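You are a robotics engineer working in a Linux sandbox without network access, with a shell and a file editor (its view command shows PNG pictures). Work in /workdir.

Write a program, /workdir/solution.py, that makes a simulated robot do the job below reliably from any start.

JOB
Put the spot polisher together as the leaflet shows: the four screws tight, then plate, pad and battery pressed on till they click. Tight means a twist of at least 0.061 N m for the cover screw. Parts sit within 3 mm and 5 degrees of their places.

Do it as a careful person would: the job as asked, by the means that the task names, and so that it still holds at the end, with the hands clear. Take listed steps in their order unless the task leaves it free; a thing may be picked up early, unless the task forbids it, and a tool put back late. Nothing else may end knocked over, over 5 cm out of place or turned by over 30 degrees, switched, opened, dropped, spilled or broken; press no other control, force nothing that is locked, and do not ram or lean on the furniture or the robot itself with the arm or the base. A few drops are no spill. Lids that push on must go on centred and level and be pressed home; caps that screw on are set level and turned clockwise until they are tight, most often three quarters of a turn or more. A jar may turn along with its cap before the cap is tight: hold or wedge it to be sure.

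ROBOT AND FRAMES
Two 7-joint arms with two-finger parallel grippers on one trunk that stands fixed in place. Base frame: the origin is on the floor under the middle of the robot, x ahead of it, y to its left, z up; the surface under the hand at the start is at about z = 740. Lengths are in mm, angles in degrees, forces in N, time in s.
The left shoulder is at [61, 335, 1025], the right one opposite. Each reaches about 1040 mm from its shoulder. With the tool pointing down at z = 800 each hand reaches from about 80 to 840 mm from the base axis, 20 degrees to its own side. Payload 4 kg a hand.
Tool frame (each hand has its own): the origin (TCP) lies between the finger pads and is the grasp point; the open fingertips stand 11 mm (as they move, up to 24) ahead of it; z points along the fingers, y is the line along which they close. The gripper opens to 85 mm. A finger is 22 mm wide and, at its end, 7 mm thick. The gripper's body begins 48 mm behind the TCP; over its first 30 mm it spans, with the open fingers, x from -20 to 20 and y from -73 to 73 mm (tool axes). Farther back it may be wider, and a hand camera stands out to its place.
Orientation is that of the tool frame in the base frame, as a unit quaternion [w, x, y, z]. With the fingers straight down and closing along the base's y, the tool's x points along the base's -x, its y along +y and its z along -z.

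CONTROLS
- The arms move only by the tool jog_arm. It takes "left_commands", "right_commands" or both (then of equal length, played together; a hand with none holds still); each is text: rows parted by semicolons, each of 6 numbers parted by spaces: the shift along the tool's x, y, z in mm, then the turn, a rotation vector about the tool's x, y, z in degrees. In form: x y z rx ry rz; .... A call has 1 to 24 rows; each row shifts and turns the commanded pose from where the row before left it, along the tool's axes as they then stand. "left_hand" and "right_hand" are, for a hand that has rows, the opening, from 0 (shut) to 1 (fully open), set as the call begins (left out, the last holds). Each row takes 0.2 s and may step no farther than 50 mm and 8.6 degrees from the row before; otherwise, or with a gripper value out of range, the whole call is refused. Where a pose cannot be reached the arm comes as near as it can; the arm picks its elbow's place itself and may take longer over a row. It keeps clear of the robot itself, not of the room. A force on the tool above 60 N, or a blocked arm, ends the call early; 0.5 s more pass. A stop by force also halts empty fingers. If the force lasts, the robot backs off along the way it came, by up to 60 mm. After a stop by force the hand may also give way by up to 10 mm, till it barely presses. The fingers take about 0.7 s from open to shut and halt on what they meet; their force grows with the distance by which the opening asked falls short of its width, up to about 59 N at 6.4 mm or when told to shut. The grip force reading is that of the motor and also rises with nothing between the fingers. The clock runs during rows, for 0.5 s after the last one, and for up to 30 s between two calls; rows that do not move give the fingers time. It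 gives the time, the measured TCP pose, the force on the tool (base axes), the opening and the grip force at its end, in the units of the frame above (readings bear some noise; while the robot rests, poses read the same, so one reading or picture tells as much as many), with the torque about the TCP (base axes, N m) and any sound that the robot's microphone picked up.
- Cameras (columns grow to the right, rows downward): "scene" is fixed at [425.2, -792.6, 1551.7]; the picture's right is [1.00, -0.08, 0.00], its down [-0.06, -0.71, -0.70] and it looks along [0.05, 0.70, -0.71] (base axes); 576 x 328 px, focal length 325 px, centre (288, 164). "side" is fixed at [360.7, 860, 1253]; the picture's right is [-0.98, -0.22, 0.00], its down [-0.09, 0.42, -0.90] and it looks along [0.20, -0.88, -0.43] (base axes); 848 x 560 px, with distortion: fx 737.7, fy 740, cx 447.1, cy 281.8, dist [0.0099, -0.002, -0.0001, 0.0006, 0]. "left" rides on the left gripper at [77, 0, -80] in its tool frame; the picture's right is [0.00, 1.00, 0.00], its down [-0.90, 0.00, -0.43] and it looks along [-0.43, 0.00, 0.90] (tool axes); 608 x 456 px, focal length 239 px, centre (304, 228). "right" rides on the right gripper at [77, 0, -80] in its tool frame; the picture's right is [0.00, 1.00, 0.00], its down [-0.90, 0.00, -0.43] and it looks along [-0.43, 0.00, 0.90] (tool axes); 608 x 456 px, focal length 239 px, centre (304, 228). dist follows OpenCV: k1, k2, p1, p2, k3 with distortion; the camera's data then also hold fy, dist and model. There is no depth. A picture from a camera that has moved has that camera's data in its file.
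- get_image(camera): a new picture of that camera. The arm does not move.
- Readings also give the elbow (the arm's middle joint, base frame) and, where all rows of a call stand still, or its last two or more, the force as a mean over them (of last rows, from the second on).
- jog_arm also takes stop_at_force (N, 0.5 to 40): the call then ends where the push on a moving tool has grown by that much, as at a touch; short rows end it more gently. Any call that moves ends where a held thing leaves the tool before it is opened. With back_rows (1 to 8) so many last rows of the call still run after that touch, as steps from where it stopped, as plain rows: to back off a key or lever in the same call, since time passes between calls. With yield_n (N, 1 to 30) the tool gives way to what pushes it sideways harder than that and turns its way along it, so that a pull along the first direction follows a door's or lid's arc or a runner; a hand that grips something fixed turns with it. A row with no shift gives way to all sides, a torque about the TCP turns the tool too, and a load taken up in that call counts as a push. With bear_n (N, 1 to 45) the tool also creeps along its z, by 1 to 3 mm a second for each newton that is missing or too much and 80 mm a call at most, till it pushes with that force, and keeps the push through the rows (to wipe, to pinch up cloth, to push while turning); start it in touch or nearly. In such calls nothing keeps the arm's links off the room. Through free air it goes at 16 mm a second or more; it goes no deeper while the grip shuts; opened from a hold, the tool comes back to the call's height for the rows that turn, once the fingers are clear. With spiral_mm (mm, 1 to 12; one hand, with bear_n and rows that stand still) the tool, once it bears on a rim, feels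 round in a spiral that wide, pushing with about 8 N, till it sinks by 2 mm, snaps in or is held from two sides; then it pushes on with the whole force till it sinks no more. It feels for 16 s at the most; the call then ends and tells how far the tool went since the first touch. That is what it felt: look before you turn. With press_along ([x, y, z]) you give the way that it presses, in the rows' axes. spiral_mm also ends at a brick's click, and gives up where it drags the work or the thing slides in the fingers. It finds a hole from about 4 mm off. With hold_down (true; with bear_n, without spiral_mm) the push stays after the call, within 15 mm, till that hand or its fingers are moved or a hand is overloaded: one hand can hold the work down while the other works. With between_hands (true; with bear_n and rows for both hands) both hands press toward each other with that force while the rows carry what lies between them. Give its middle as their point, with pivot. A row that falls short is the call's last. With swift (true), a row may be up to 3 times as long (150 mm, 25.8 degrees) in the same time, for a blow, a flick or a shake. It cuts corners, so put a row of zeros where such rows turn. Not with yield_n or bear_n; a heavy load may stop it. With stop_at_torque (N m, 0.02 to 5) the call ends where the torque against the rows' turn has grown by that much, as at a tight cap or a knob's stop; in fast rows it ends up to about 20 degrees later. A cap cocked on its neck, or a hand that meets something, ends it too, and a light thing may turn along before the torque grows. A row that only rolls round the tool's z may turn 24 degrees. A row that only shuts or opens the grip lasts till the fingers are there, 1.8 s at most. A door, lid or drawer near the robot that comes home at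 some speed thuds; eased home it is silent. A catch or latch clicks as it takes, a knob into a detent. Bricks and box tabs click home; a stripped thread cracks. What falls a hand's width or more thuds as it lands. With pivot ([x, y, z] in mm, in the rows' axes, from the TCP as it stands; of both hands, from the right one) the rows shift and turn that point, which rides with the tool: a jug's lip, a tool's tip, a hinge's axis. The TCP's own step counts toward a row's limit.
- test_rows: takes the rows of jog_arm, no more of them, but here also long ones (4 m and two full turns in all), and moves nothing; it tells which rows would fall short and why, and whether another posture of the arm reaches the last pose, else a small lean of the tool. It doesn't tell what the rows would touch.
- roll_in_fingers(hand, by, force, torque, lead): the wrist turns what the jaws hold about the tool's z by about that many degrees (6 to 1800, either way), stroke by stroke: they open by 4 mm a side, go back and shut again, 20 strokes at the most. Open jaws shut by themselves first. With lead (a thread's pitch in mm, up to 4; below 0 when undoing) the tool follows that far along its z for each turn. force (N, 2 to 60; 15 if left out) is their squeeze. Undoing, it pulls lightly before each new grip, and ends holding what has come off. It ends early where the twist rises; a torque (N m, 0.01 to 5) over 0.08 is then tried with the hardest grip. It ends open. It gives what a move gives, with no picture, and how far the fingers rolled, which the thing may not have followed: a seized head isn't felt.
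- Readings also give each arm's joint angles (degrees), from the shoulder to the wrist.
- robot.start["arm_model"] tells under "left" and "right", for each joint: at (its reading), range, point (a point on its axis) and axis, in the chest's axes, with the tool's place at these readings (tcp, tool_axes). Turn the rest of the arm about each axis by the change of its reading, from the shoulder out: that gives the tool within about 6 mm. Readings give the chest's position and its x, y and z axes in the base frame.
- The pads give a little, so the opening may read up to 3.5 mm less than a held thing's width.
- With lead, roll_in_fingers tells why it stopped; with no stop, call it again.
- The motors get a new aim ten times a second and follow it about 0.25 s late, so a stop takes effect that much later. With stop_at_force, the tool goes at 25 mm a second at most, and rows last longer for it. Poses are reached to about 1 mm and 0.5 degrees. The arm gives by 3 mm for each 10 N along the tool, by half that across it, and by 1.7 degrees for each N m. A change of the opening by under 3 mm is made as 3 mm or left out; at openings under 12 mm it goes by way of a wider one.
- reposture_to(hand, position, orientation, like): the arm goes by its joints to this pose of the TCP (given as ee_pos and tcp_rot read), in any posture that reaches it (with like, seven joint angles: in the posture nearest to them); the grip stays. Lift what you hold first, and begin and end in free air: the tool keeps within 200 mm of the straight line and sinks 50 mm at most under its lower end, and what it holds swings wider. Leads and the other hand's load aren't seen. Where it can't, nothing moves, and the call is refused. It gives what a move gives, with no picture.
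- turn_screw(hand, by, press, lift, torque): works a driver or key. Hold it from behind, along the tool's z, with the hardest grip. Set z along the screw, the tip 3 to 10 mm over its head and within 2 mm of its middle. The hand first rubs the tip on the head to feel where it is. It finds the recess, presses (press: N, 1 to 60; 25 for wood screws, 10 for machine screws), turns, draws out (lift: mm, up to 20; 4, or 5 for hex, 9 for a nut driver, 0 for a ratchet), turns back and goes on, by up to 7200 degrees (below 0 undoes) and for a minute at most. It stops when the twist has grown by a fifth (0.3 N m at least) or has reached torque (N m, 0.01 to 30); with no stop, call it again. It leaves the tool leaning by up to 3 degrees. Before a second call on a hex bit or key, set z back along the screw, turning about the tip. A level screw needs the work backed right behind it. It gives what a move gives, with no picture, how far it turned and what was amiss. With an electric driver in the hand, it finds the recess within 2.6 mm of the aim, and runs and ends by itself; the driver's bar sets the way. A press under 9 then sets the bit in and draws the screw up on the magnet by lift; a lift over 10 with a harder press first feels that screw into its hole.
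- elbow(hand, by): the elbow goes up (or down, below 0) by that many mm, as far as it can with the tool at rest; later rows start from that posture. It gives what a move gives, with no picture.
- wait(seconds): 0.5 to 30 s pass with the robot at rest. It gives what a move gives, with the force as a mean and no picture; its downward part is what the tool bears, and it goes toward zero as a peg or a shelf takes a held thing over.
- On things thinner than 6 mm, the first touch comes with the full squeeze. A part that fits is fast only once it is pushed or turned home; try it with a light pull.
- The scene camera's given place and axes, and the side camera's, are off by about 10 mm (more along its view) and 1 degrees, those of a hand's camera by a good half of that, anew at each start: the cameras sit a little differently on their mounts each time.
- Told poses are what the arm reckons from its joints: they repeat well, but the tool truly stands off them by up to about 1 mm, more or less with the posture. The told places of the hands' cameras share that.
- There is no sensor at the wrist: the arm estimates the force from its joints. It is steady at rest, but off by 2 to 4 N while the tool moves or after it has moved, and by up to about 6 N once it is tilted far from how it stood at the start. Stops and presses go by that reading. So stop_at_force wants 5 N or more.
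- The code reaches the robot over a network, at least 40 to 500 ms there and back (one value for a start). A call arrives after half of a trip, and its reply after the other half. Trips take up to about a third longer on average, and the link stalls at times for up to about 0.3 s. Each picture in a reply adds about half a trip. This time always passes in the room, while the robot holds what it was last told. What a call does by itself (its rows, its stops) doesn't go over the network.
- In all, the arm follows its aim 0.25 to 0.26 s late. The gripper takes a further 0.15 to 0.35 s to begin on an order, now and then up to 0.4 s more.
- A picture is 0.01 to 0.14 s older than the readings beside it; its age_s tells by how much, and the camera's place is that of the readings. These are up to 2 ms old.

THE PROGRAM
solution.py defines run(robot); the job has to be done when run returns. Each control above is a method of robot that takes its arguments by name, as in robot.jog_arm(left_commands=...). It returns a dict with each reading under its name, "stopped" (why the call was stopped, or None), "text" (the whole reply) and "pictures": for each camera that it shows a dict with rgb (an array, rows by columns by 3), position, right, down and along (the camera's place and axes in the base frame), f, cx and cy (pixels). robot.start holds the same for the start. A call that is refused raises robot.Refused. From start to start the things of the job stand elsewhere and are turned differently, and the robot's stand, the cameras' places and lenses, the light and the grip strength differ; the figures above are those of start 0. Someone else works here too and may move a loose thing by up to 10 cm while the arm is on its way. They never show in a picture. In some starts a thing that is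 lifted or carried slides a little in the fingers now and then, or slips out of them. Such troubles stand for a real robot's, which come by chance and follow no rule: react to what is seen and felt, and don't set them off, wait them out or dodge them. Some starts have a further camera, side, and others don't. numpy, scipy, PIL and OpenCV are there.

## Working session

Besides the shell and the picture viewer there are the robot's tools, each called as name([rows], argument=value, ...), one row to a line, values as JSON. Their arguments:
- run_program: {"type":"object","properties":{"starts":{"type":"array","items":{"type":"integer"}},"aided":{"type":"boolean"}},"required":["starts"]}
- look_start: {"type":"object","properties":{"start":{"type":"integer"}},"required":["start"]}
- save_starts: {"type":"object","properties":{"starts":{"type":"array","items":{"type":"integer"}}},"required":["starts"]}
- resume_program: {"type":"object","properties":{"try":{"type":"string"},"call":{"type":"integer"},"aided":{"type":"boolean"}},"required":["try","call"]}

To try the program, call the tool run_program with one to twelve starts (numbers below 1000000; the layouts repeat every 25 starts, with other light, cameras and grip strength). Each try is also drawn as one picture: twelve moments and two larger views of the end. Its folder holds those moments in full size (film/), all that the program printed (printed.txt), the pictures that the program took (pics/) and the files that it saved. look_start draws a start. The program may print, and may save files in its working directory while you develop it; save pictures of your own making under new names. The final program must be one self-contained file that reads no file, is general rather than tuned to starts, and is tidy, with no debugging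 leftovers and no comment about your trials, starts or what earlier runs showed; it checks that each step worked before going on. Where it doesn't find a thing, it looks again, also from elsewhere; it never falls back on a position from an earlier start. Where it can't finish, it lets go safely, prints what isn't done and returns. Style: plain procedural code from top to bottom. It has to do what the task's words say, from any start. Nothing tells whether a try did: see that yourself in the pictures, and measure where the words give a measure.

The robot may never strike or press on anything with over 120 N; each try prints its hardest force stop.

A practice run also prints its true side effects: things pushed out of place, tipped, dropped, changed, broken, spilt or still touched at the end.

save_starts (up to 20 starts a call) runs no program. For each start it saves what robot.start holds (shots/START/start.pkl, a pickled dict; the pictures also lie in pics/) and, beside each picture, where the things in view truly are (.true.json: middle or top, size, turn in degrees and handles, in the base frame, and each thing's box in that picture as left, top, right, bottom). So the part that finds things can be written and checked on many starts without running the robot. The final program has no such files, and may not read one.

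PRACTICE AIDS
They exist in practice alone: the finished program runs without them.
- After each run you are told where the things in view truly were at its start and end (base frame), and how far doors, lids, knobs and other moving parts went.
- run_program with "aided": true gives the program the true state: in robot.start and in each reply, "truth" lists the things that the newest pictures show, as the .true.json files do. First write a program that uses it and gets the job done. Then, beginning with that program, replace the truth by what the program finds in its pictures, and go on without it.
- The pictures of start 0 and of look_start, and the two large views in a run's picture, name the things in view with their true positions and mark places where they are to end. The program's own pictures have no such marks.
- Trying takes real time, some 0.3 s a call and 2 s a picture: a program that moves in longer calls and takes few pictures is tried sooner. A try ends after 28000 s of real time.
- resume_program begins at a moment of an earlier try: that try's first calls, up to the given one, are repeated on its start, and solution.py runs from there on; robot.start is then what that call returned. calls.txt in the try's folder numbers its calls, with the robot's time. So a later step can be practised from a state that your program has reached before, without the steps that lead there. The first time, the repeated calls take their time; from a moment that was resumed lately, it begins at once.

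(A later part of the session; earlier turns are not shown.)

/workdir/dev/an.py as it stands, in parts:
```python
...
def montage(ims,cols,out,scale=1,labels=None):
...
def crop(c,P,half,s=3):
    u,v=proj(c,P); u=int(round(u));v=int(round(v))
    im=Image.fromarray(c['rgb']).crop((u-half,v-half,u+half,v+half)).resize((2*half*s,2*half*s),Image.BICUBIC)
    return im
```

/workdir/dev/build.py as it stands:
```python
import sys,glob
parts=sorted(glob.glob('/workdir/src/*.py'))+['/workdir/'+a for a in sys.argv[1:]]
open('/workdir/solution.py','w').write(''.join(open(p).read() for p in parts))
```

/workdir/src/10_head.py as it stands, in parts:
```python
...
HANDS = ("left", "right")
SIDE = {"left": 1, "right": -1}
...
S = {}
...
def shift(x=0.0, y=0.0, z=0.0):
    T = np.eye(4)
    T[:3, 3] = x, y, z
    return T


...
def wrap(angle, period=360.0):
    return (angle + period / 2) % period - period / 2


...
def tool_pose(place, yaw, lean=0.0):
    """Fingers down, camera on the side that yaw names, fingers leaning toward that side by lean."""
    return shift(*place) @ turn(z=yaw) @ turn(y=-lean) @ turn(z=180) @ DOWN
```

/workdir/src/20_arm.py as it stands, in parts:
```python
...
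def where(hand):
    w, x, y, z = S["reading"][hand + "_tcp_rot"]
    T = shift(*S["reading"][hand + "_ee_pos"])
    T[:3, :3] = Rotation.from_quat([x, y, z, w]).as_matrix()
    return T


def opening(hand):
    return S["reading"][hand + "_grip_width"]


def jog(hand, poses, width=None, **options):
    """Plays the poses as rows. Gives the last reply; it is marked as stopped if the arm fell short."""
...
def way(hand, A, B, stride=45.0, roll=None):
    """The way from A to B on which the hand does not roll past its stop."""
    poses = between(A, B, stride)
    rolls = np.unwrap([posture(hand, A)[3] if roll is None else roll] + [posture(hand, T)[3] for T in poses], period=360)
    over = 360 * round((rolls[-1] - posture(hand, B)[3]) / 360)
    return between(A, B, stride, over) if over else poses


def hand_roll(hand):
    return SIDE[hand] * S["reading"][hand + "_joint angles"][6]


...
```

View /workdir/tmp/a.png

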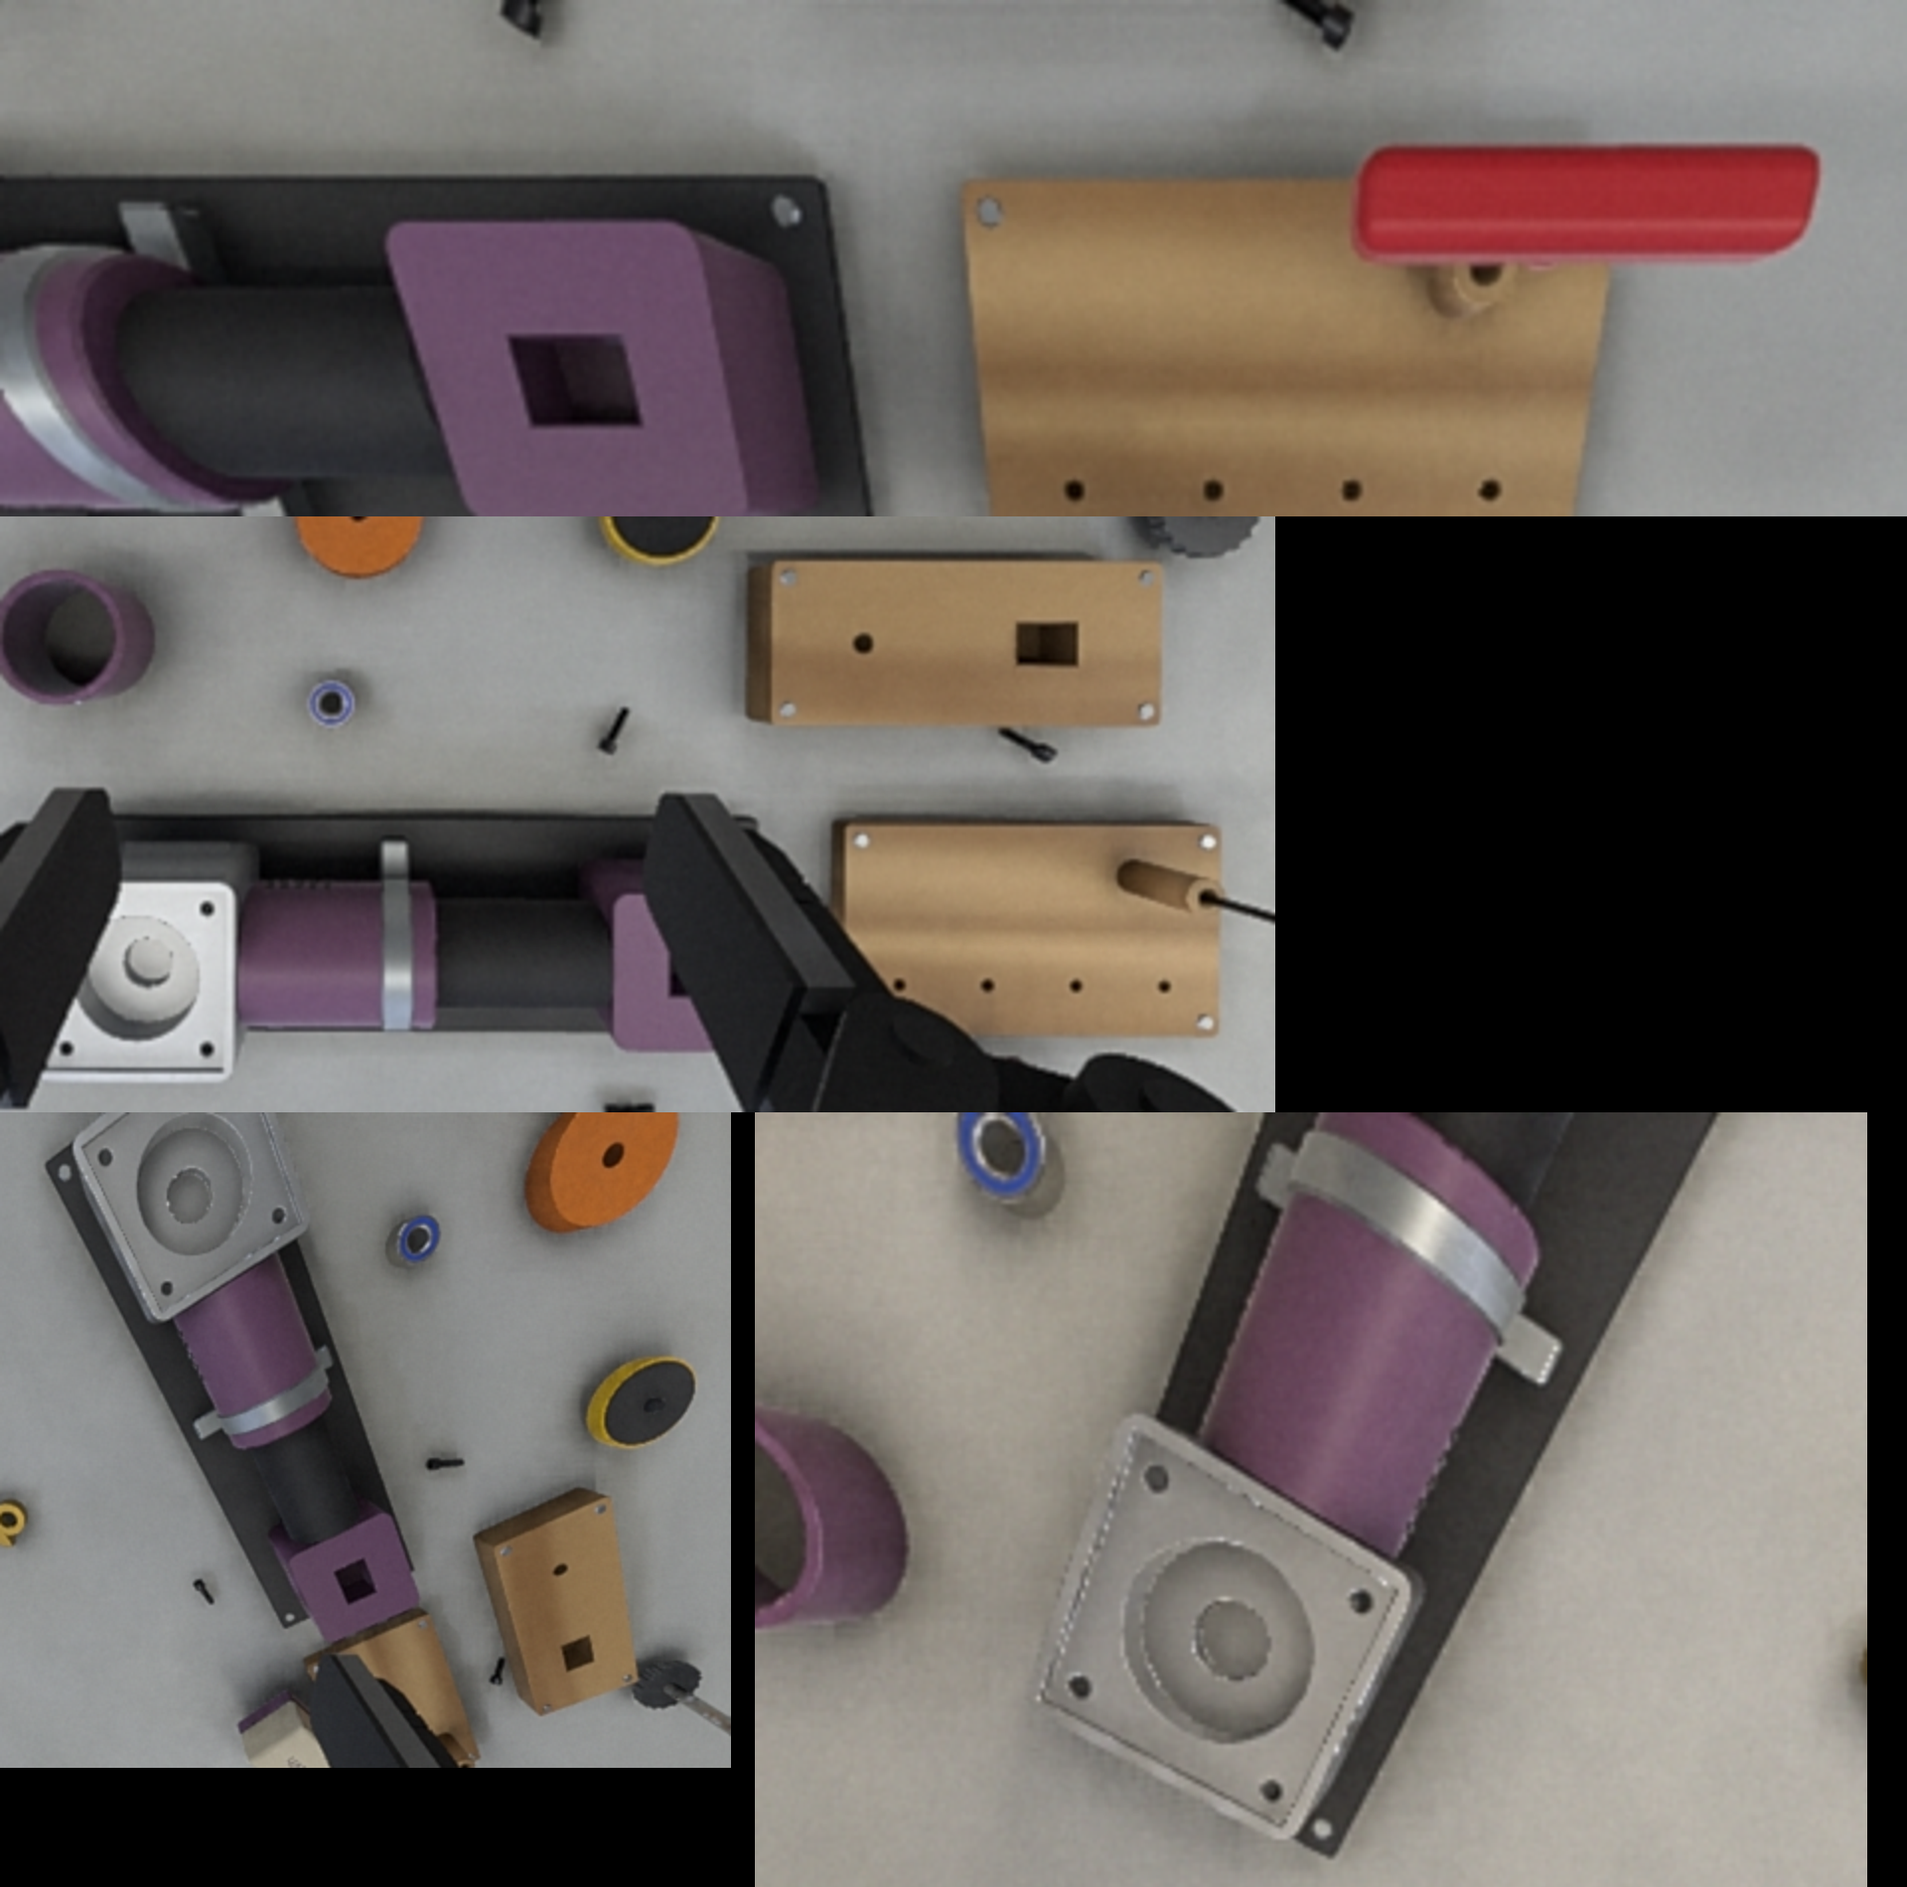

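```bash
cd /workdir
cat > dev/xh.py <<'E'

import pickle, os
from PIL import Image
np.set_printoptions(precision=1,suppress=True,linewidth=170)
START=int(os.getcwd().split('start')[-1]) if 'start' in os.getcwd() else -1
def log(*a): print(*a,file=open('log.txt','a'))
def setup(robot):
    S.update(robot=robot,reading=dict(robot.start),shoulder={h:np.array([61,335.*SIDE[h],1025]) for h in HANDS})
    S['aim']={h:where(h) for h in HANDS}; S['n']=0; S['T']={}
    if robot.start.get('truth'): take_truth(robot.start['truth'])
def take_truth(tr):
    for t in tr:
        if t['name']!='cover screw': S['T'][t['name']]=t
    S['screws']=[t for t in tr if t['name']=='cover screw']
def snap(tag,cam,show=()):
    r=S['robot'].get_image(camera=cam); p=r['pictures'][cam]; S['n']+=1
    Image.fromarray(p['rgb']).save('x%02d_%s.png'%(S['n'],tag))
    if cam in HANDS: pickle.dump(dict(hand=cam,pic=p,tool=where(cam),width=opening(cam),truth=r.get('truth')),open('x%02d_%s.pkl'%(S['n'],tag),'wb'))
    if r.get('truth'):
        take_truth(r['truth'])
        for t in r['truth']:
            if any(s in t['name'] for s in show): log('   truth',t['name'],t['centre'],'yaw',t['yaw'],'tilt',t['tilt'],t['foot_top_z'])
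def tipz(width):
    s=np.sin(np.radians(-5.9))+width/2/57.15
    return 11+57.15*(np.sqrt(1-s*s)-np.cos(np.radians(39.9)))
def rep(tag,h,r):
    extra={k:v for k,v in r.items() if not k.startswith(HANDS) and k not in('text','pictures','truth','clock','stopped')}
    log(tag,'t=%.0f'%r['clock'],where(h)[:3,3],'F',r[h+'_force'],'M',r[h+'_wrist_torque'],'w',opening(h),'g',r[h+'_grip_force'],r['stopped'] or '',extra or '')
def at(T,dz=0,z=None):
    T=T.copy(); T[2,3]=(T[2,3] if z is None else z)+dz; return T
def go(h,*Ts,width=None,stride=45,**o):
    poses,last,roll=[],S['aim'][h],hand_roll(h)
    for T in Ts:
        poses+=way(h,last,T,stride,roll); last,roll=T,None
    r=jog(h,poses,width,**o)
    if r['stopped']: rep('  STOP',h,r)
    return r
def grip(h,w,n=4):
    return jog(h,[S['aim'][h]]*n,w)
def bear(h,n,rows=3,**o):
    return jog(h,[S['aim'][h]]*rows,None,bear_n=n,**o)
def park(h):
    go(h,at(S['aim'][h],z=max(980,S['aim'][h][2,3])),tool_pose((400,450*SIDE[h],1000),0))
E
cat > dev/exp1.py <<'E'
def run(robot):
    setup(robot); T=S['T']
    H=np.array(T['tee hex key']['centre'])+[-25,435,0]
    park('left'); park('right')
    def part(name,h,w,tip,yaw,lean,ztip,force,pyaw=None,P=None,spiral=0,off=(0,0),rel=8,hi=940):
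        c=np.array(T[name]['centre'])+[*off,0]
        P=H if P is None else P
        pyaw=yaw if pyaw is None else pyaw
        G=tool_pose((c[0],c[1],tip),yaw,lean)@shift(z=-tipz(w))
        go(h,at(S['aim'][h],z=max(hi,S['aim'][h][2,3])),at(G,z=hi),at(G,30),width=min(85,w+20)); go(h,G,stride=15)
        r=grip(h,0); rep(name+' grasp',h,r)
        go(h,at(G,20),stride=10)
        Q=tool_pose((P[0],P[1],ztip),pyaw,lean)@shift(z=-tipz(w))
        r=go(h,at(G,z=hi),at(Q,z=hi),at(Q,35)); snap(name.split()[-1]+'_over',h,[name])
        log('  target tcp',Q[:3,3])
        r=go(h,at(Q,-3),stop_at_force=8,stride=10); rep('  touch',h,r)
        r=bear(h,force,**(dict(spiral_mm=spiral) if spiral else {})); rep('  bear',h,r)
        snap(name.split()[-1]+'_in',h,[name])
        r=grip(h,min(85,w+rel)); rep('  open',h,r)
        go(h,at(S['aim'][h],z=hi)); snap(name.split()[-1]+'_done',h,[name])
    part('small red bearing','left',19,747,0,0,789,10)
    park('left')
    part('spindle gear','right',10,800,0,15,779+60,10)
    park('right')
    part('gear cover','left',31,751,T['gear cover']['yaw']+90,0,813,10,pyaw=0)
    part('large blue bearing','left',22,749,0,0,825,10,hi=960)
    part('spindle spacer','left',18,742,0,0,831,10,hi=960)
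    y=T['brass counterweight']['yaw']; log('cw',T['brass counterweight'])
    d=-4.5*np.array([np.cos(np.radians(y)),np.sin(np.radians(y))])
    g=wrap(y,180)
    part('brass counterweight','left',37,742,g,0,840,10,pyaw=wrap(-90+g-y),off=d,hi=960)
    part('head shroud','left',56,762,0,0,829,10,hi=980)
    park('left')
    part('backing plate','right',50,752,0,10,862,35,hi=980)
    part('spot pad','right',56,745,0,10,878,35,hi=980)
    y=T['slim battery pack']['yaw']; g=wrap(y,180)
    part('slim battery pack','right',52,775,g,0,830,40,P=H+[0,-210,0],pyaw=-90 if g<0 else 90,hi=980)
    park('right')
E
python3 dev/build.py dev/xh.py dev/exp1.py
```

```text
(no output)
```

run_program(starts=[0], aided=true)

```text
start 0: the program ran to its end; ended at 263 s after 128 calls; force stops 0; side effects: none; picture: runs/009_start0/film.png
truly, at the start (base frame, mm): small red bearing middle [677.0, 361.0, 746.0], turned 56.0 degrees; spindle gear middle [771.0, -422.0, 780.0], turned 119.0 degrees; gear cover middle [452.0, 208.0, 751.0], turned -75.0 degrees; large blue bearing middle [682.0, -32.0, 747.0], turned -23.0 degrees; spindle spacer middle [615.0, 224.0, 744.0], turned -126.0 degrees; brass counterweight middle [399.0, -50.0, 746.0], turned 177.0 degrees; head shroud middle [711.0, 80.0, 761.0], turned -39.0 degrees; cover screw middle [670.0, -163.0, 743.0], turned 38.0 degrees; cover screw middle [664.0, -353.0, 743.0], turned 148.0 degrees; cover screw middle [429.0, -454.0, 743.0], turned -5.0 degrees; cover screw middle [492.0, -171.0, 743.0], turned -153.0 degrees; backing plate middle [770.0, -176.0, 755.0], turned 65.0 degrees; spot pad middle [768.0, -44.0, 751.0], turned 78.0 degrees; slim battery pack middle [495.0, -310.0,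 769.0], turned 105.0 degrees; tee hex key middle [605.0, -395.0, 797.0], turned -90.0 degrees
truly, at the end (base frame, mm): small red bearing middle [580.0, 40.0, 788.0], turned 53.0 degrees; spindle gear middle [580.0, 40.0, 825.0], turned 116.0 degrees; gear cover middle [580.0, 40.0, 814.0], turned -90.0 degrees; large blue bearing middle [604.0, 22.0, 819.0], turned -33.0 degrees; spindle spacer middle [581.0, 41.0, 823.0], turned -130.0 degrees; brass counterweight middle [579.0, 36.0, 833.0], turned -106.0 degrees; head shroud middle [820.0, 163.0, 767.0], turned -134.0 degrees; cover screw middle [670.0, -163.0, 743.0], turned 38.0 degrees; cover screw middle [664.0, -353.0, 743.0], turned 148.0 degrees; cover screw middle [429.0, -454.0, 743.0], turned -5.0 degrees; cover screw middle [492.0, -171.0, 743.0], turned -153.0 degrees; backing plate middle [580.0, 40.0, 869.0], turned 62.0 degrees; spot pad middle [701.0, 23.0, 751.0], turned 104.0 degrees; slim battery pack middle [579.0, -187.0, 819.0], turned 90.0 degrees; tee hex key middle [605.0, -395.0, 797.0], turned -90.0 degrees
```

```bash
cd /workdir && cat runs/009_start0/log.txt | cut -c1-260; cat > dev/mo.py <<'E'
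import sys,glob; sys.path.insert(0,'/workdir/dev')
from an import *
# usage: mo.py run pattern [cols] [scale] [l,t,r,b]
run,pat=sys.argv[1:3]
fs=sorted(f for p in pat.split(',') for f in glob.glob(f'/workdir/runs/{run}/{p}.png'))
cols=int(sys.argv[3]) if len(sys.argv)>3 else 4
sc=float(sys.argv[4]) if len(sys.argv)>4 else 1
ims=[Image.open(f).convert('RGB') for f in fs]
if len(sys.argv)>5: ims=[i.crop(tuple(map(int,sys.argv[5].split(',')))) for i in ims]
montage(ims,cols,'/workdir/tmp/a.png',sc,[f.split('/')[-2][4:]+' '+os.path.basename(f)[:-4] for f in fs])
E
python3 dev/mo.py 009_start0 'x*' 6 1 154,130,454,400
```

```text
small red bearing grasp t=20 [677.3 361.3 771.3] F [0.5, 1.0, 0.0] M [-0.07, 0.04, 0.07] w 18.8 g 59.0  {'chest position': [0.0, -0.0, 1024.8], 'chest axes': [[1.0, 0.0, 0.0], [0.0, 1.0, 0.0], [0.0, 0.0, 1.0]]}
   truth small red bearing [580.0, 40.0, 823.0] yaw 56.0 tilt 0 [817.0, 829.0]
  target tcp [580.   40.  813.2]
  touch t=28 [580.6  39.9 813.3] F [-1.6, -0.1, 6.6] M [0.15, -0.02, 0.11] w 18.8 g 58.5  {'chest position': [-0.1, -0.0, 1024.8], 'chest axes': [[1.0, 0.0, 0.0001], [0.0, 1.0, 0.0], [-0.0001, 0.0, 1.0]]}
  bear t=30 [580.7  39.8 813.3] F [-1.7, -0.5, 9.9] M [0.14, 0.03, 0.17] w 18.8 g 58.8  {'chest position': [-0.2, -0.0, 1024.8], 'chest axes': [[1.0, 0.0, 0.0002], [0.0, 1.0, 0.0], [-0.0002, 0.0, 1.0]]}
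   truth small red bearing [581.0, 40.0, 788.0] yaw 56.0 tilt 0 [782.0, 794.0]
  open t=32 [580.6  39.9 813.5] F [0.4, -0.6, 1.4] M [0.05, 0.09, 0.16] w 27.2 g 0.1  {'chest position': [0.0, -0.0, 1024.8], 'chest axes': [[1.0, 0.0, 0.0], [0.0, 1.0, 0.0], [0.0, 0.0, 1.0]]}
   truth small red bearing [580.0, 40.0, 788.0] yaw 56.0 tilt 0 [782.0, 794.0]
spindle gear grasp t=45 [ 764.7 -422.3  824.7] F [0.6, 0.0, 0.1] M [-0.13, 0.06, 0.18] w 10.1 g 58.6  {'chest position': [0.0, -0.0, 1024.8], 'chest axes': [[1.0, 0.0, 0.0], [0.0, 1.0, 0.0], [0.0, 0.0, 1.0]]}
   truth spindle gear [581.0, 39.0, 854.0] yaw 119.0 tilt 0 [814.0, 894.0]
  target tcp [573.7  40.  862.5]
  STOP t=54 [574.2  39.4 869.4] F [-0.6, -0.3, -0.8] M [-0.01, -0.19, 0.06] w 10.1 g 58.7 stopped in row 4 (right hand): the force on the tool changed by as much as was asked; the commanded pose now lies on the row's line, as far along as the tool got {'chest 
  touch t=54 [574.2  39.4 869.4] F [-0.6, -0.3, -0.8] M [-0.01, -0.19, 0.06] w 10.1 g 58.7 stopped in row 4 (right hand): the force on the tool changed by as much as was asked; the commanded pose now lies on the row's line, as far along as the tool got {'chest
  bear t=56 [575.2  39.8 869.7] F [-3.9, -1.6, 8.1] M [-0.19, -0.04, -0.03] w 10.1 g 58.6  {'chest position': [-0.2, -0.0, 1024.8], 'chest axes': [[1.0, 0.0, 0.0003], [0.0, 1.0, 0.0], [-0.0003, 0.0, 1.0]]}
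   truth spindle gear [581.0, 40.0, 825.0] yaw 119.0 tilt 0 [785.0, 865.0]
  open t=59 [575.   39.9 868.6] F [-0.3, 0.1, 0.2] M [-0.23, -0.02, 0.08] w 17.9 g 0.0  {'chest position': [0.0, -0.0, 1024.8], 'chest axes': [[1.0, 0.0, 0.0], [0.0, 1.0, 0.0], [0.0, 0.0, 1.0]]}
  STOP t=60 [575.1  39.8 932.5] F [-0.1, 0.1, 0.2] M [-0.04, 0.15, -0.01] w 17.9 g 0.0 fell short {'chest position': [0.0, -0.0, 1024.8], 'chest axes': [[1.0, 0.0, 0.0], [0.0, 1.0, 0.0], [0.0, 0.0, 1.0]]}
   truth spindle gear [581.0, 40.0, 825.0] yaw 119.0 tilt 0 [785.0, 864.0]
gear cover grasp t=73 [452.8 208.6 774.4] F [-0.4, 0.4, 1.7] M [-0.04, -0.13, 0.07] w 31.9 g 58.9  {'chest position': [0.0, -0.0, 1024.8], 'chest axes': [[1.0, 0.0, 0.0], [0.0, 1.0, 0.0], [0.0, 0.0, 1.0]]}
   truth gear cover [580.0, 40.0, 847.0] yaw -90.0 tilt 0 [836.0, 858.0]
  target tcp [580.   40.  836.5]
  STOP t=80 [581.9  39.8 840.1] F [-1.1, -0.3, 0.7] M [0.06, -0.12, 0.09] w 31.9 g 58.7 stopped in row 4 (left hand): the force on the tool changed by as much as was asked; the commanded pose now lies on the row's line, as far along as the tool got {'chest pos
  touch t=80 [581.9  39.8 840.1] F [-1.1, -0.3, 0.7] M [0.06, -0.12, 0.09] w 31.9 g 58.7 stopped in row 4 (left hand): the force on the tool changed by as much as was asked; the commanded pose now lies on the row's line, as far along as the tool got {'chest po
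  bear t=81 [581.7  39.9 839.7] F [-1.5, -0.5, 8.3] M [0.23, -0.33, 0.15] w 31.9 g 58.9  {'chest position': [-0.2, -0.0, 1024.8], 'chest axes': [[1.0, 0.0, 0.0002], [0.0, 1.0, 0.0], [-0.0002, 0.0, 1.0]]}
   truth gear cover [581.0, 40.0, 816.0] yaw -90.0 tilt 2 [804.0, 828.0]
  open t=84 [581.6  40.2 839.6] F [-0.5, -1.2, 0.4] M [0.24, -0.03, 0.18] w 39.2 g 0.1  {'chest position': [0.0, -0.0, 1024.8], 'chest axes': [[1.0, 0.0, 0.0], [0.0, 1.0, 0.0], [0.0, 0.0, 1.0]]}
  STOP t=86 [582.   40.  933.6] F [0.3, -0.8, -1.2] M [0.19, 0.04, 0.09] w 39.2 g 0.1 fell short {'chest position': [0.1, -0.0, 1024.8], 'chest axes': [[1.0, 0.0, -0.0001], [0.0, 1.0, 0.0], [0.0001, 0.0, 1.0]]}
   truth gear cover [581.0, 40.0, 816.0] yaw -90.0 tilt 3 [803.0, 828.0]
  STOP t=88 [661.5 -17.  959.8] F [-0.6, 0.6, -0.3] M [0.05, -0.03, 0.03] w 42.0 g 0.1 fell short {'chest position': [0.0, -0.0, 1024.8], 'chest axes': [[1.0, 0.0, 0.0], [0.0, 1.0, 0.0], [0.0, 0.0, 1.0]]}
large blue bearing grasp t=94 [681.8 -31.5 772.4] F [-0.3, -0.2, -1.2] M [0.15, 0.03, 0.02] w 22.1 g 58.6  {'chest position': [0.0, -0.0, 1024.8], 'chest axes': [[1.0, 0.0, 0.0], [0.0, 1.0, 0.0], [0.0, 0.0, 1.0]]}
  STOP t=98 [679.4 -30.6 885.9] F [-0.4, -0.1, -2.1] M [0.09, -0.06, -0.03] w 22.1 g 58.9 fell short {'chest position': [0.0, -0.0, 1024.8], 'chest axes': [[1.0, 0.0, 0.0], [0.0, 1.0, 0.0], [0.0, 0.0, 1.0]]}
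   truth large blue bearing [680.0, -31.0, 858.0] yaw -23.0 tilt 1 [851.0, 865.0]
  target tcp [580.   40.  849.1]
  STOP t=104 [600.   25.3 854.7] F [0.9, -1.4, -0.7] M [0.19, 0.08, 0.08] w 21.3 g 59.0 stopped in row 12 (left hand): the force on the tool changed by as much as was asked; the commanded pose now lies on the row's line, as far along as the tool got {'chest po
  touch t=104 [600.   25.3 854.7] F [0.9, -1.4, -0.7] M [0.19, 0.08, 0.08] w 21.3 g 59.0 stopped in row 12 (left hand): the force on the tool changed by as much as was asked; the commanded pose now lies on the row's line, as far along as the tool got {'chest p
  bear t=105 [600.3  25.5 849.1] F [0.0, 0.8, 9.5] M [0.14, 0.24, 0.05] w 21.3 g 58.8  {'chest position': [-0.2, -0.0, 1024.8], 'chest axes': [[1.0, 0.0, 0.0002], [0.0, 1.0, 0.0], [-0.0002, 0.0, 1.0]]}
   truth large blue bearing [601.0, 25.0, 821.0] yaw -32.0 tilt 1 [814.0, 829.0]
  open t=108 [600.3  25.5 849.2] F [0.6, -0.1, 1.0] M [0.16, 0.13, 0.06] w 30.0 g 0.1  {'chest position': [0.0, -0.0, 1024.8], 'chest axes': [[1.0, 0.0, 0.0], [0.0, 1.0, 0.0], [0.0, 0.0, 1.0]]}
  STOP t=110 [599.7  24.8 953.9] F [-0.2, -0.5, -0.5] M [0.17, -0.04, 0.01] w 30.0 g 0.0 fell short {'chest position': [0.0, -0.0, 1024.8], 'chest axes': [[1.0, 0.0, 0.0], [0.0, 1.0, 0.0], [0.0, 0.0, 1.0]]}
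   truth large blue bearing [603.0, 23.0, 819.0] yaw -33.0 tilt 19 [808.0, 829.0]
spindle spacer grasp t=118 [613.8 224.6 766. ] F [0.0, -0.7, 0.4] M [0.04, 0.01, -0.03] w 17.9 g 59.1  {'chest position': [0.0, -0.0, 1024.8], 'chest axes': [[1.0, 0.0, 0.0], [0.0, 1.0, 0.0], [0.0, 0.0, 1.0]]}
   truth spindle spacer [580.0, 40.0, 866.0] yaw -126.0 tilt 0 [862.0, 871.0]
  target tcp [580.   40.  855.2]
  touch t=126 [579.4  40.  851.7] F [0.8, -0.4, -0.5] M [0.0, 0.24, 0.12] w 17.9 g 58.5  {'chest position': [0.0, -0.0, 1024.8], 'chest axes': [[1.0, 0.0, 0.0], [0.0, 1.0, 0.0], [0.0, 0.0, 1.0]]}
  bear t=127 [580.2  39.9 849.4] F [-3.0, 0.9, 10.1] M [0.1, 0.14, 0.05] w 17.9 g 58.8  {'chest position': [-0.3, -0.0, 1024.8], 'chest axes': [[1.0, 0.0, 0.0003], [0.0, 1.0, 0.0], [-0.0003, 0.0, 1.0]]}
   truth spindle spacer [581.0, 40.0, 828.0] yaw -126.0 tilt 0 [823.0, 832.0]
  open t=130 [580.2  39.9 849.4] F [0.5, -1.2, -0.6] M [0.13, 0.06, 0.09] w 26.9 g 0.1  {'chest position': [0.0, -0.0, 1024.8], 'chest axes': [[1.0, 0.0, 0.0], [0.0, 1.0, 0.0], [0.0, 0.0, 1.0]]}
  STOP t=132 [579.9  40.4 950.9] F [-0.2, -0.6, 0.0] M [0.1, 0.03, -0.01] w 26.9 g 0.2 fell short {'chest position': [0.0, -0.0, 1024.8], 'chest axes': [[1.0, 0.0, 0.0], [0.0, 1.0, 0.0], [0.0, 0.0, 1.0]]}
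   truth spindle spacer [580.0, 40.0, 822.0] yaw -126.0 tilt 0 [818.0, 827.0]
cw {'name': 'brass counterweight', 'centre': [399.0, -50.0, 746.0], 'size': [31.0, 37.0, 12.0], 'yaw': 177.0, 'tilt': 0, 'foot_top_z': [740.0, 752.0]}
brass counterweight grasp t=140 [403.3 -50.3 766.4] F [-1.2, -1.4, 1.1] M [0.19, -0.12, 0.15] w 36.7 g 58.8  {'chest position': [0.0, -0.0, 1024.8], 'chest axes': [[1.0, 0.0, 0.0], [0.0, 1.0, 0.0], [0.0, 0.0, 1.0]]}
   truth brass counterweight [580.0, 37.0, 878.0] yaw -91.0 tilt 0 [872.0, 885.0]
  target tcp [580.   40.  862.9]
  touch t=148 [579.8  39.8 860.7] F [-0.8, -0.4, 0.1] M [0.04, -0.11, 0.04] w 36.7 g 58.8  {'chest position': [0.0, -0.0, 1024.8], 'chest axes': [[1.0, 0.0, 0.0], [0.0, 1.0, 0.0], [0.0, 0.0, 1.0]]}
  bear t=149 [580.   39.6 853.4] F [-1.5, 0.6, 5.9] M [0.15, -0.24, 0.11] w 36.7 g 58.8  {'chest position': [-0.1, -0.0, 1024.8], 'chest axes': [[1.0, 0.0, 0.0001], [0.0, 1.0, 0.0], [-0.0001, 0.0, 1.0]]}
   truth brass counterweight [580.0, 36.0, 833.0] yaw -91.0 tilt 0 [827.0, 839.0]
  open t=152 [580.   39.6 853.4] F [-1.1, 0.2, 0.4] M [0.14, -0.22, 0.1] w 45.6 g 0.1  {'chest position': [0.0, -0.0, 1024.8], 'chest axes': [[1.0, 0.0, 0.0], [0.0, 1.0, 0.0], [0.0, 0.0, 1.0]]}
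   truth brass counterweight [580.0, 36.0, 833.0] yaw -91.0 tilt 1 [827.0, 839.0]
  STOP t=158 [701.7  78.7 978.8] F [-0.8, -1.1, -1.2] M [0.14, -0.18, 0.1] w 76.4 g 0.1 fell short {'chest position': [0.0, -0.0, 1024.8], 'chest axes': [[1.0, 0.0, 0.0], [0.0, 1.0, 0.0], [0.0, 0.0, 1.0]]}
head shroud grasp t=164 [711.1  79.5 781.7] F [-0.7, -0.2, -0.2] M [0.13, -0.1, 0.14] w 56.0 g 58.8  {'chest position': [0.0, -0.0, 1024.8], 'chest axes': [[1.0, 0.0, 0.0], [0.0, 1.0, 0.0], [0.0, 0.0, 1.0]]}
  STOP t=168 [709.9  81.  956.9] F [-0.2, -0.1, -1.2] M [0.19, 0.03, 0.0] w 56.0 g 58.7 fell short {'chest position': [0.0, -0.0, 1024.8], 'chest axes': [[1.0, 0.0, 0.0], [0.0, 1.0, 0.0], [0.0, 0.0, 1.0]]}
   truth head shroud [710.0, 81.0, 936.0] yaw -39.0 tilt 0 [915.0, 958.0]
  target tcp [580.   40.  848.8]
  STOP t=175 [612.4  51.7 872.3] F [1.7, 1.0, 0.1] M [0.07, -0.17, 0.11] w 56.0 g 58.6 stopped in row 15 (left hand): the force on the tool changed by as much as was asked; the commanded pose now lies on the row's line, as far along as the tool got {'chest pos
  touch t=175 [612.4  51.7 872.3] F [1.7, 1.0, 0.1] M [0.07, -0.17, 0.11] w 56.0 g 58.6 stopped in row 15 (left hand): the force on the tool changed by as much as was asked; the commanded pose now lies on the row's line, as far along as the tool got {'chest po
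  bear t=176 [613.3  51.4 870.1] F [0.2, 2.4, 8.1] M [0.02, 0.1, 0.05] w 56.0 g 58.5  {'chest position': [-0.1, 0.1, 1024.8], 'chest axes': [[1.0, 0.0, 0.0001], [0.0, 1.0, -0.0001], [-0.0001, 0.0001, 1.0]]}
   truth head shroud [614.0, 51.0, 849.0] yaw -40.0 tilt 0 [828.0, 871.0]
  open t=179 [613.3  51.3 870.1] F [-0.4, 0.0, 0.4] M [0.05, 0.01, -0.02] w 64.4 g 0.0  {'chest position': [0.0, -0.0, 1024.8], 'chest axes': [[1.0, 0.0, 0.0], [0.0, 1.0, 0.0], [0.0, 0.0, 1.0]]}
  STOP t=180 [611.9  50.3 974. ] F [0.1, 0.1, -0.7] M [-0.01, 0.08, 0.05] w 64.4 g 0.1 fell short {'chest position': [0.1, -0.0, 1024.8], 'chest axes': [[1.0, 0.0, -0.0001], [0.0, 1.0, 0.0], [0.0001, 0.0, 1.0]]}
   truth head shroud [820.0, 163.0, 767.0] yaw -134.0 tilt 90 [734.0, 801.0]
backing plate grasp t=193 [ 767.3 -177.2  773.8] F [0.0, 0.0, 0.5] M [-0.07, 0.05, 0.28] w 50.1 g 58.6  {'chest position': [0.0, -0.0, 1024.8], 'chest axes': [[1.0, 0.0, 0.0], [0.0, 1.0, 0.0], [0.0, 0.0, 1.0]]}
   truth backing plate [581.0, 40.0, 900.0] yaw 65.0 tilt 0 [885.0, 916.0]
  target tcp [576.4  40.  882.7]
  STOP t=202 [578.5  40.5 888.5] F [-1.4, 0.3, 1.5] M [-0.03, -0.11, 0.14] w 50.1 g 58.4 stopped in row 4 (right hand): the force on the tool changed by as much as was asked; the commanded pose now lies on the row's line, as far along as the tool got {'chest p
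  touch t=202 [578.5  40.5 888.5] F [-1.4, 0.3, 1.5] M [-0.03, -0.11, 0.14] w 50.1 g 58.4 stopped in row 4 (right hand): the force on the tool changed by as much as was asked; the commanded pose now lies on the row's line, as far along as the tool got {'chest 
  bear t=203 [580.8  41.  888.3] F [-9.6, -3.8, 23.3] M [-0.31, 0.13, 0.14] w 50.1 g 59.1  {'chest position': [-0.8, -0.2, 1025.0], 'chest axes': [[1.0, 0.0, 0.0007], [0.0, 1.0, 0.0001], [-0.0007, -0.0001, 1.0]]}
   truth backing plate [583.0, 41.0, 869.0] yaw 65.0 tilt 2 [853.0, 886.0]
  open t=206 [581.5  40.5 887.7] F [-0.5, 0.5, -0.3] M [-0.21, -0.09, 0.13] w 58.5 g 0.1  {'chest position': [-0.2, 0.0, 1025.0], 'chest axes': [[1.0, 0.0, 0.0], [0.0, 1.0, 0.0], [0.0, 0.0, 1.0]]}
  STOP t=207 [581.8  40.  962.2] F [-0.1, 1.6, -0.2] M [-0.38, 0.16, 0.0] w 58.5 g 0.0 fell short {'chest position': [-0.2, 0.0, 1025.0], 'chest axes': [[1.0, 0.0, 0.0], [0.0, 1.0, 0.0], [0.0, 0.0, 1.0]]}
   truth backing plate [580.0, 40.0, 869.0] yaw 65.0 tilt 0 [854.0, 885.0]
  STOP t=211 [736.1 -31.8 979.7] F [-0.4, 0.2, -0.9] M [-0.2, 0.11, 0.15] w 76.4 g 0.0 fell short {'chest position': [-0.2, 0.0, 1025.0], 'chest axes': [[1.0, 0.0, 0.0], [0.0, 1.0, 0.0], [0.0, 0.0, 1.0]]}
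spot pad grasp t=218 [765.4 -43.4 766.9] F [-1.2, -1.1, 4.4] M [-0.03, 0.15, 0.12] w 25.2 g 56.0  {'chest position': [-0.3, 0.0, 1025.0], 'chest axes': [[1.0, 0.0, 0.0001], [0.0, 1.0, 0.0], [-0.0001, 0.0, 1.0]]}
  STOP t=222 [762.8 -44.8 919.3] F [-0.4, 0.0, -0.6] M [-0.1, -0.04, -0.12] w 24.9 g 55.6 fell short {'chest position': [-0.2, 0.0, 1025.0], 'chest axes': [[1.0, 0.0, 0.0], [0.0, 1.0, 0.0], [0.0, 0.0, 1.0]]}
   truth spot pad [766.0, -45.0, 903.0] yaw 75.0 tilt 0 [892.0, 914.0]
  target tcp [576.6  40.  897.5]
  STOP t=230 [612.9  23.4 903.2] F [0.5, 0.6, -0.6] M [-0.33, 0.01, -0.09] w 25.2 g 55.6 stopped in row 19 (right hand): the force on the tool changed by as much as was asked; the commanded pose now lies on the row's line, as far along as the tool got {'chest 
  touch t=230 [612.9  23.4 903.2] F [0.5, 0.6, -0.6] M [-0.33, 0.01, -0.09] w 25.2 g 55.6 stopped in row 19 (right hand): the force on the tool changed by as much as was asked; the commanded pose now lies on the row's line, as far along as the tool got {'chest
  bear t=232 [619.9  21.3 900.9] F [1.6, -4.8, 18.2] M [-0.14, 0.31, 0.11] w 25.2 g 56.2  {'chest position': [-0.5, -0.1, 1025.0], 'chest axes': [[1.0, 0.0, 0.0003], [0.0, 1.0, 0.0001], [-0.0003, -0.0001, 1.0]]}
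   truth spot pad [624.0, 21.0, 885.0] yaw 75.0 tilt 1 [873.0, 896.0]
  open t=235 [619.7  21.2 900.8] F [-0.9, -0.5, -0.3] M [-0.03, -0.15, 0.1] w 64.1 g 0.0  {'chest position': [-0.2, 0.0, 1025.0], 'chest axes': [[1.0, 0.0, 0.0], [0.0, 1.0, 0.0], [0.0, 0.0, 1.0]]}
  STOP t=236 [616.4  23.4 964.5] F [-0.6, 0.3, -0.9] M [-0.17, -0.19, 0.13] w 64.1 g 0.1 fell short {'chest position': [-0.2, 0.0, 1025.0], 'chest axes': [[1.0, 0.0, -0.0001], [0.0, 1.0, 0.0], [0.0001, 0.0, 1.0]]}
   truth spot pad [701.0, 23.0, 751.0] yaw 104.0 tilt 180 [740.0, 762.0]
slim battery pack grasp t=244 [ 495.4 -309.7  795.4] F [0.5, -0.6, 0.8] M [-0.02, 0.14, 0.21] w 52.1 g 57.7  {'chest position': [-0.2, 0.0, 1025.0], 'chest axes': [[1.0, 0.0, 0.0], [0.0, 1.0, 0.0], [0.0, 0.0, 1.0]]}
   truth slim battery pack [581.0, -170.0, 857.0] yaw 90.0 tilt 0 [827.0, 886.0]
  target tcp [ 580.  -170.   850.6]
  STOP t=251 [ 580.3 -169.9  854. ] F [-0.1, -0.1, 0.2] M [-0.14, 0.07, 0.15] w 52.1 g 57.7 stopped in row 4 (right hand): the force on the tool changed by as much as was asked; the commanded pose now lies on the row's line, as far along as the tool got {'ches
  touch t=251 [ 580.3 -169.9  854. ] F [-0.1, -0.1, 0.2] M [-0.14, 0.07, 0.15] w 52.1 g 57.7 stopped in row 4 (right hand): the force on the tool changed by as much as was asked; the commanded pose now lies on the row's line, as far along as the tool got {'che
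  bear t=252 [ 580.4 -170.1  854. ] F [-9.5, -2.7, 29.5] M [-0.16, 0.4, 0.18] w 52.1 g 57.9  {'chest position': [-0.6, 0.3, 1024.7], 'chest axes': [[1.0, 0.0, 0.0008], [0.0, 1.0, -0.0001], [-0.0008, 0.0001, 1.0]]}
   truth slim battery pack [581.0, -170.0, 825.0] yaw 90.0 tilt 0 [796.0, 855.0]
  open t=256 [ 581.3 -170.2  854.1] F [-0.3, 0.1, -0.1] M [-0.23, -0.01, 0.12] w 59.9 g 0.0  {'chest position': [-0.1, -0.0, 1024.8], 'chest axes': [[1.0, 0.0, 0.0], [0.0, 1.0, 0.0], [0.0, 0.0, 1.0]]}
  STOP t=258 [ 580.3 -169.2  960.1] F [0.9, -0.4, -0.4] M [-0.12, 0.1, 0.23] w 59.9 g 0.2 fell short {'chest position': [-0.1, -0.0, 1024.8], 'chest axes': [[1.0, 0.0, 0.0], [0.0, 1.0, 0.0], [0.0, 0.0, 1.0]]}
   truth slim battery pack [579.0, -187.0, 819.0] yaw 90.0 tilt 18 [780.0, 858.0]
```

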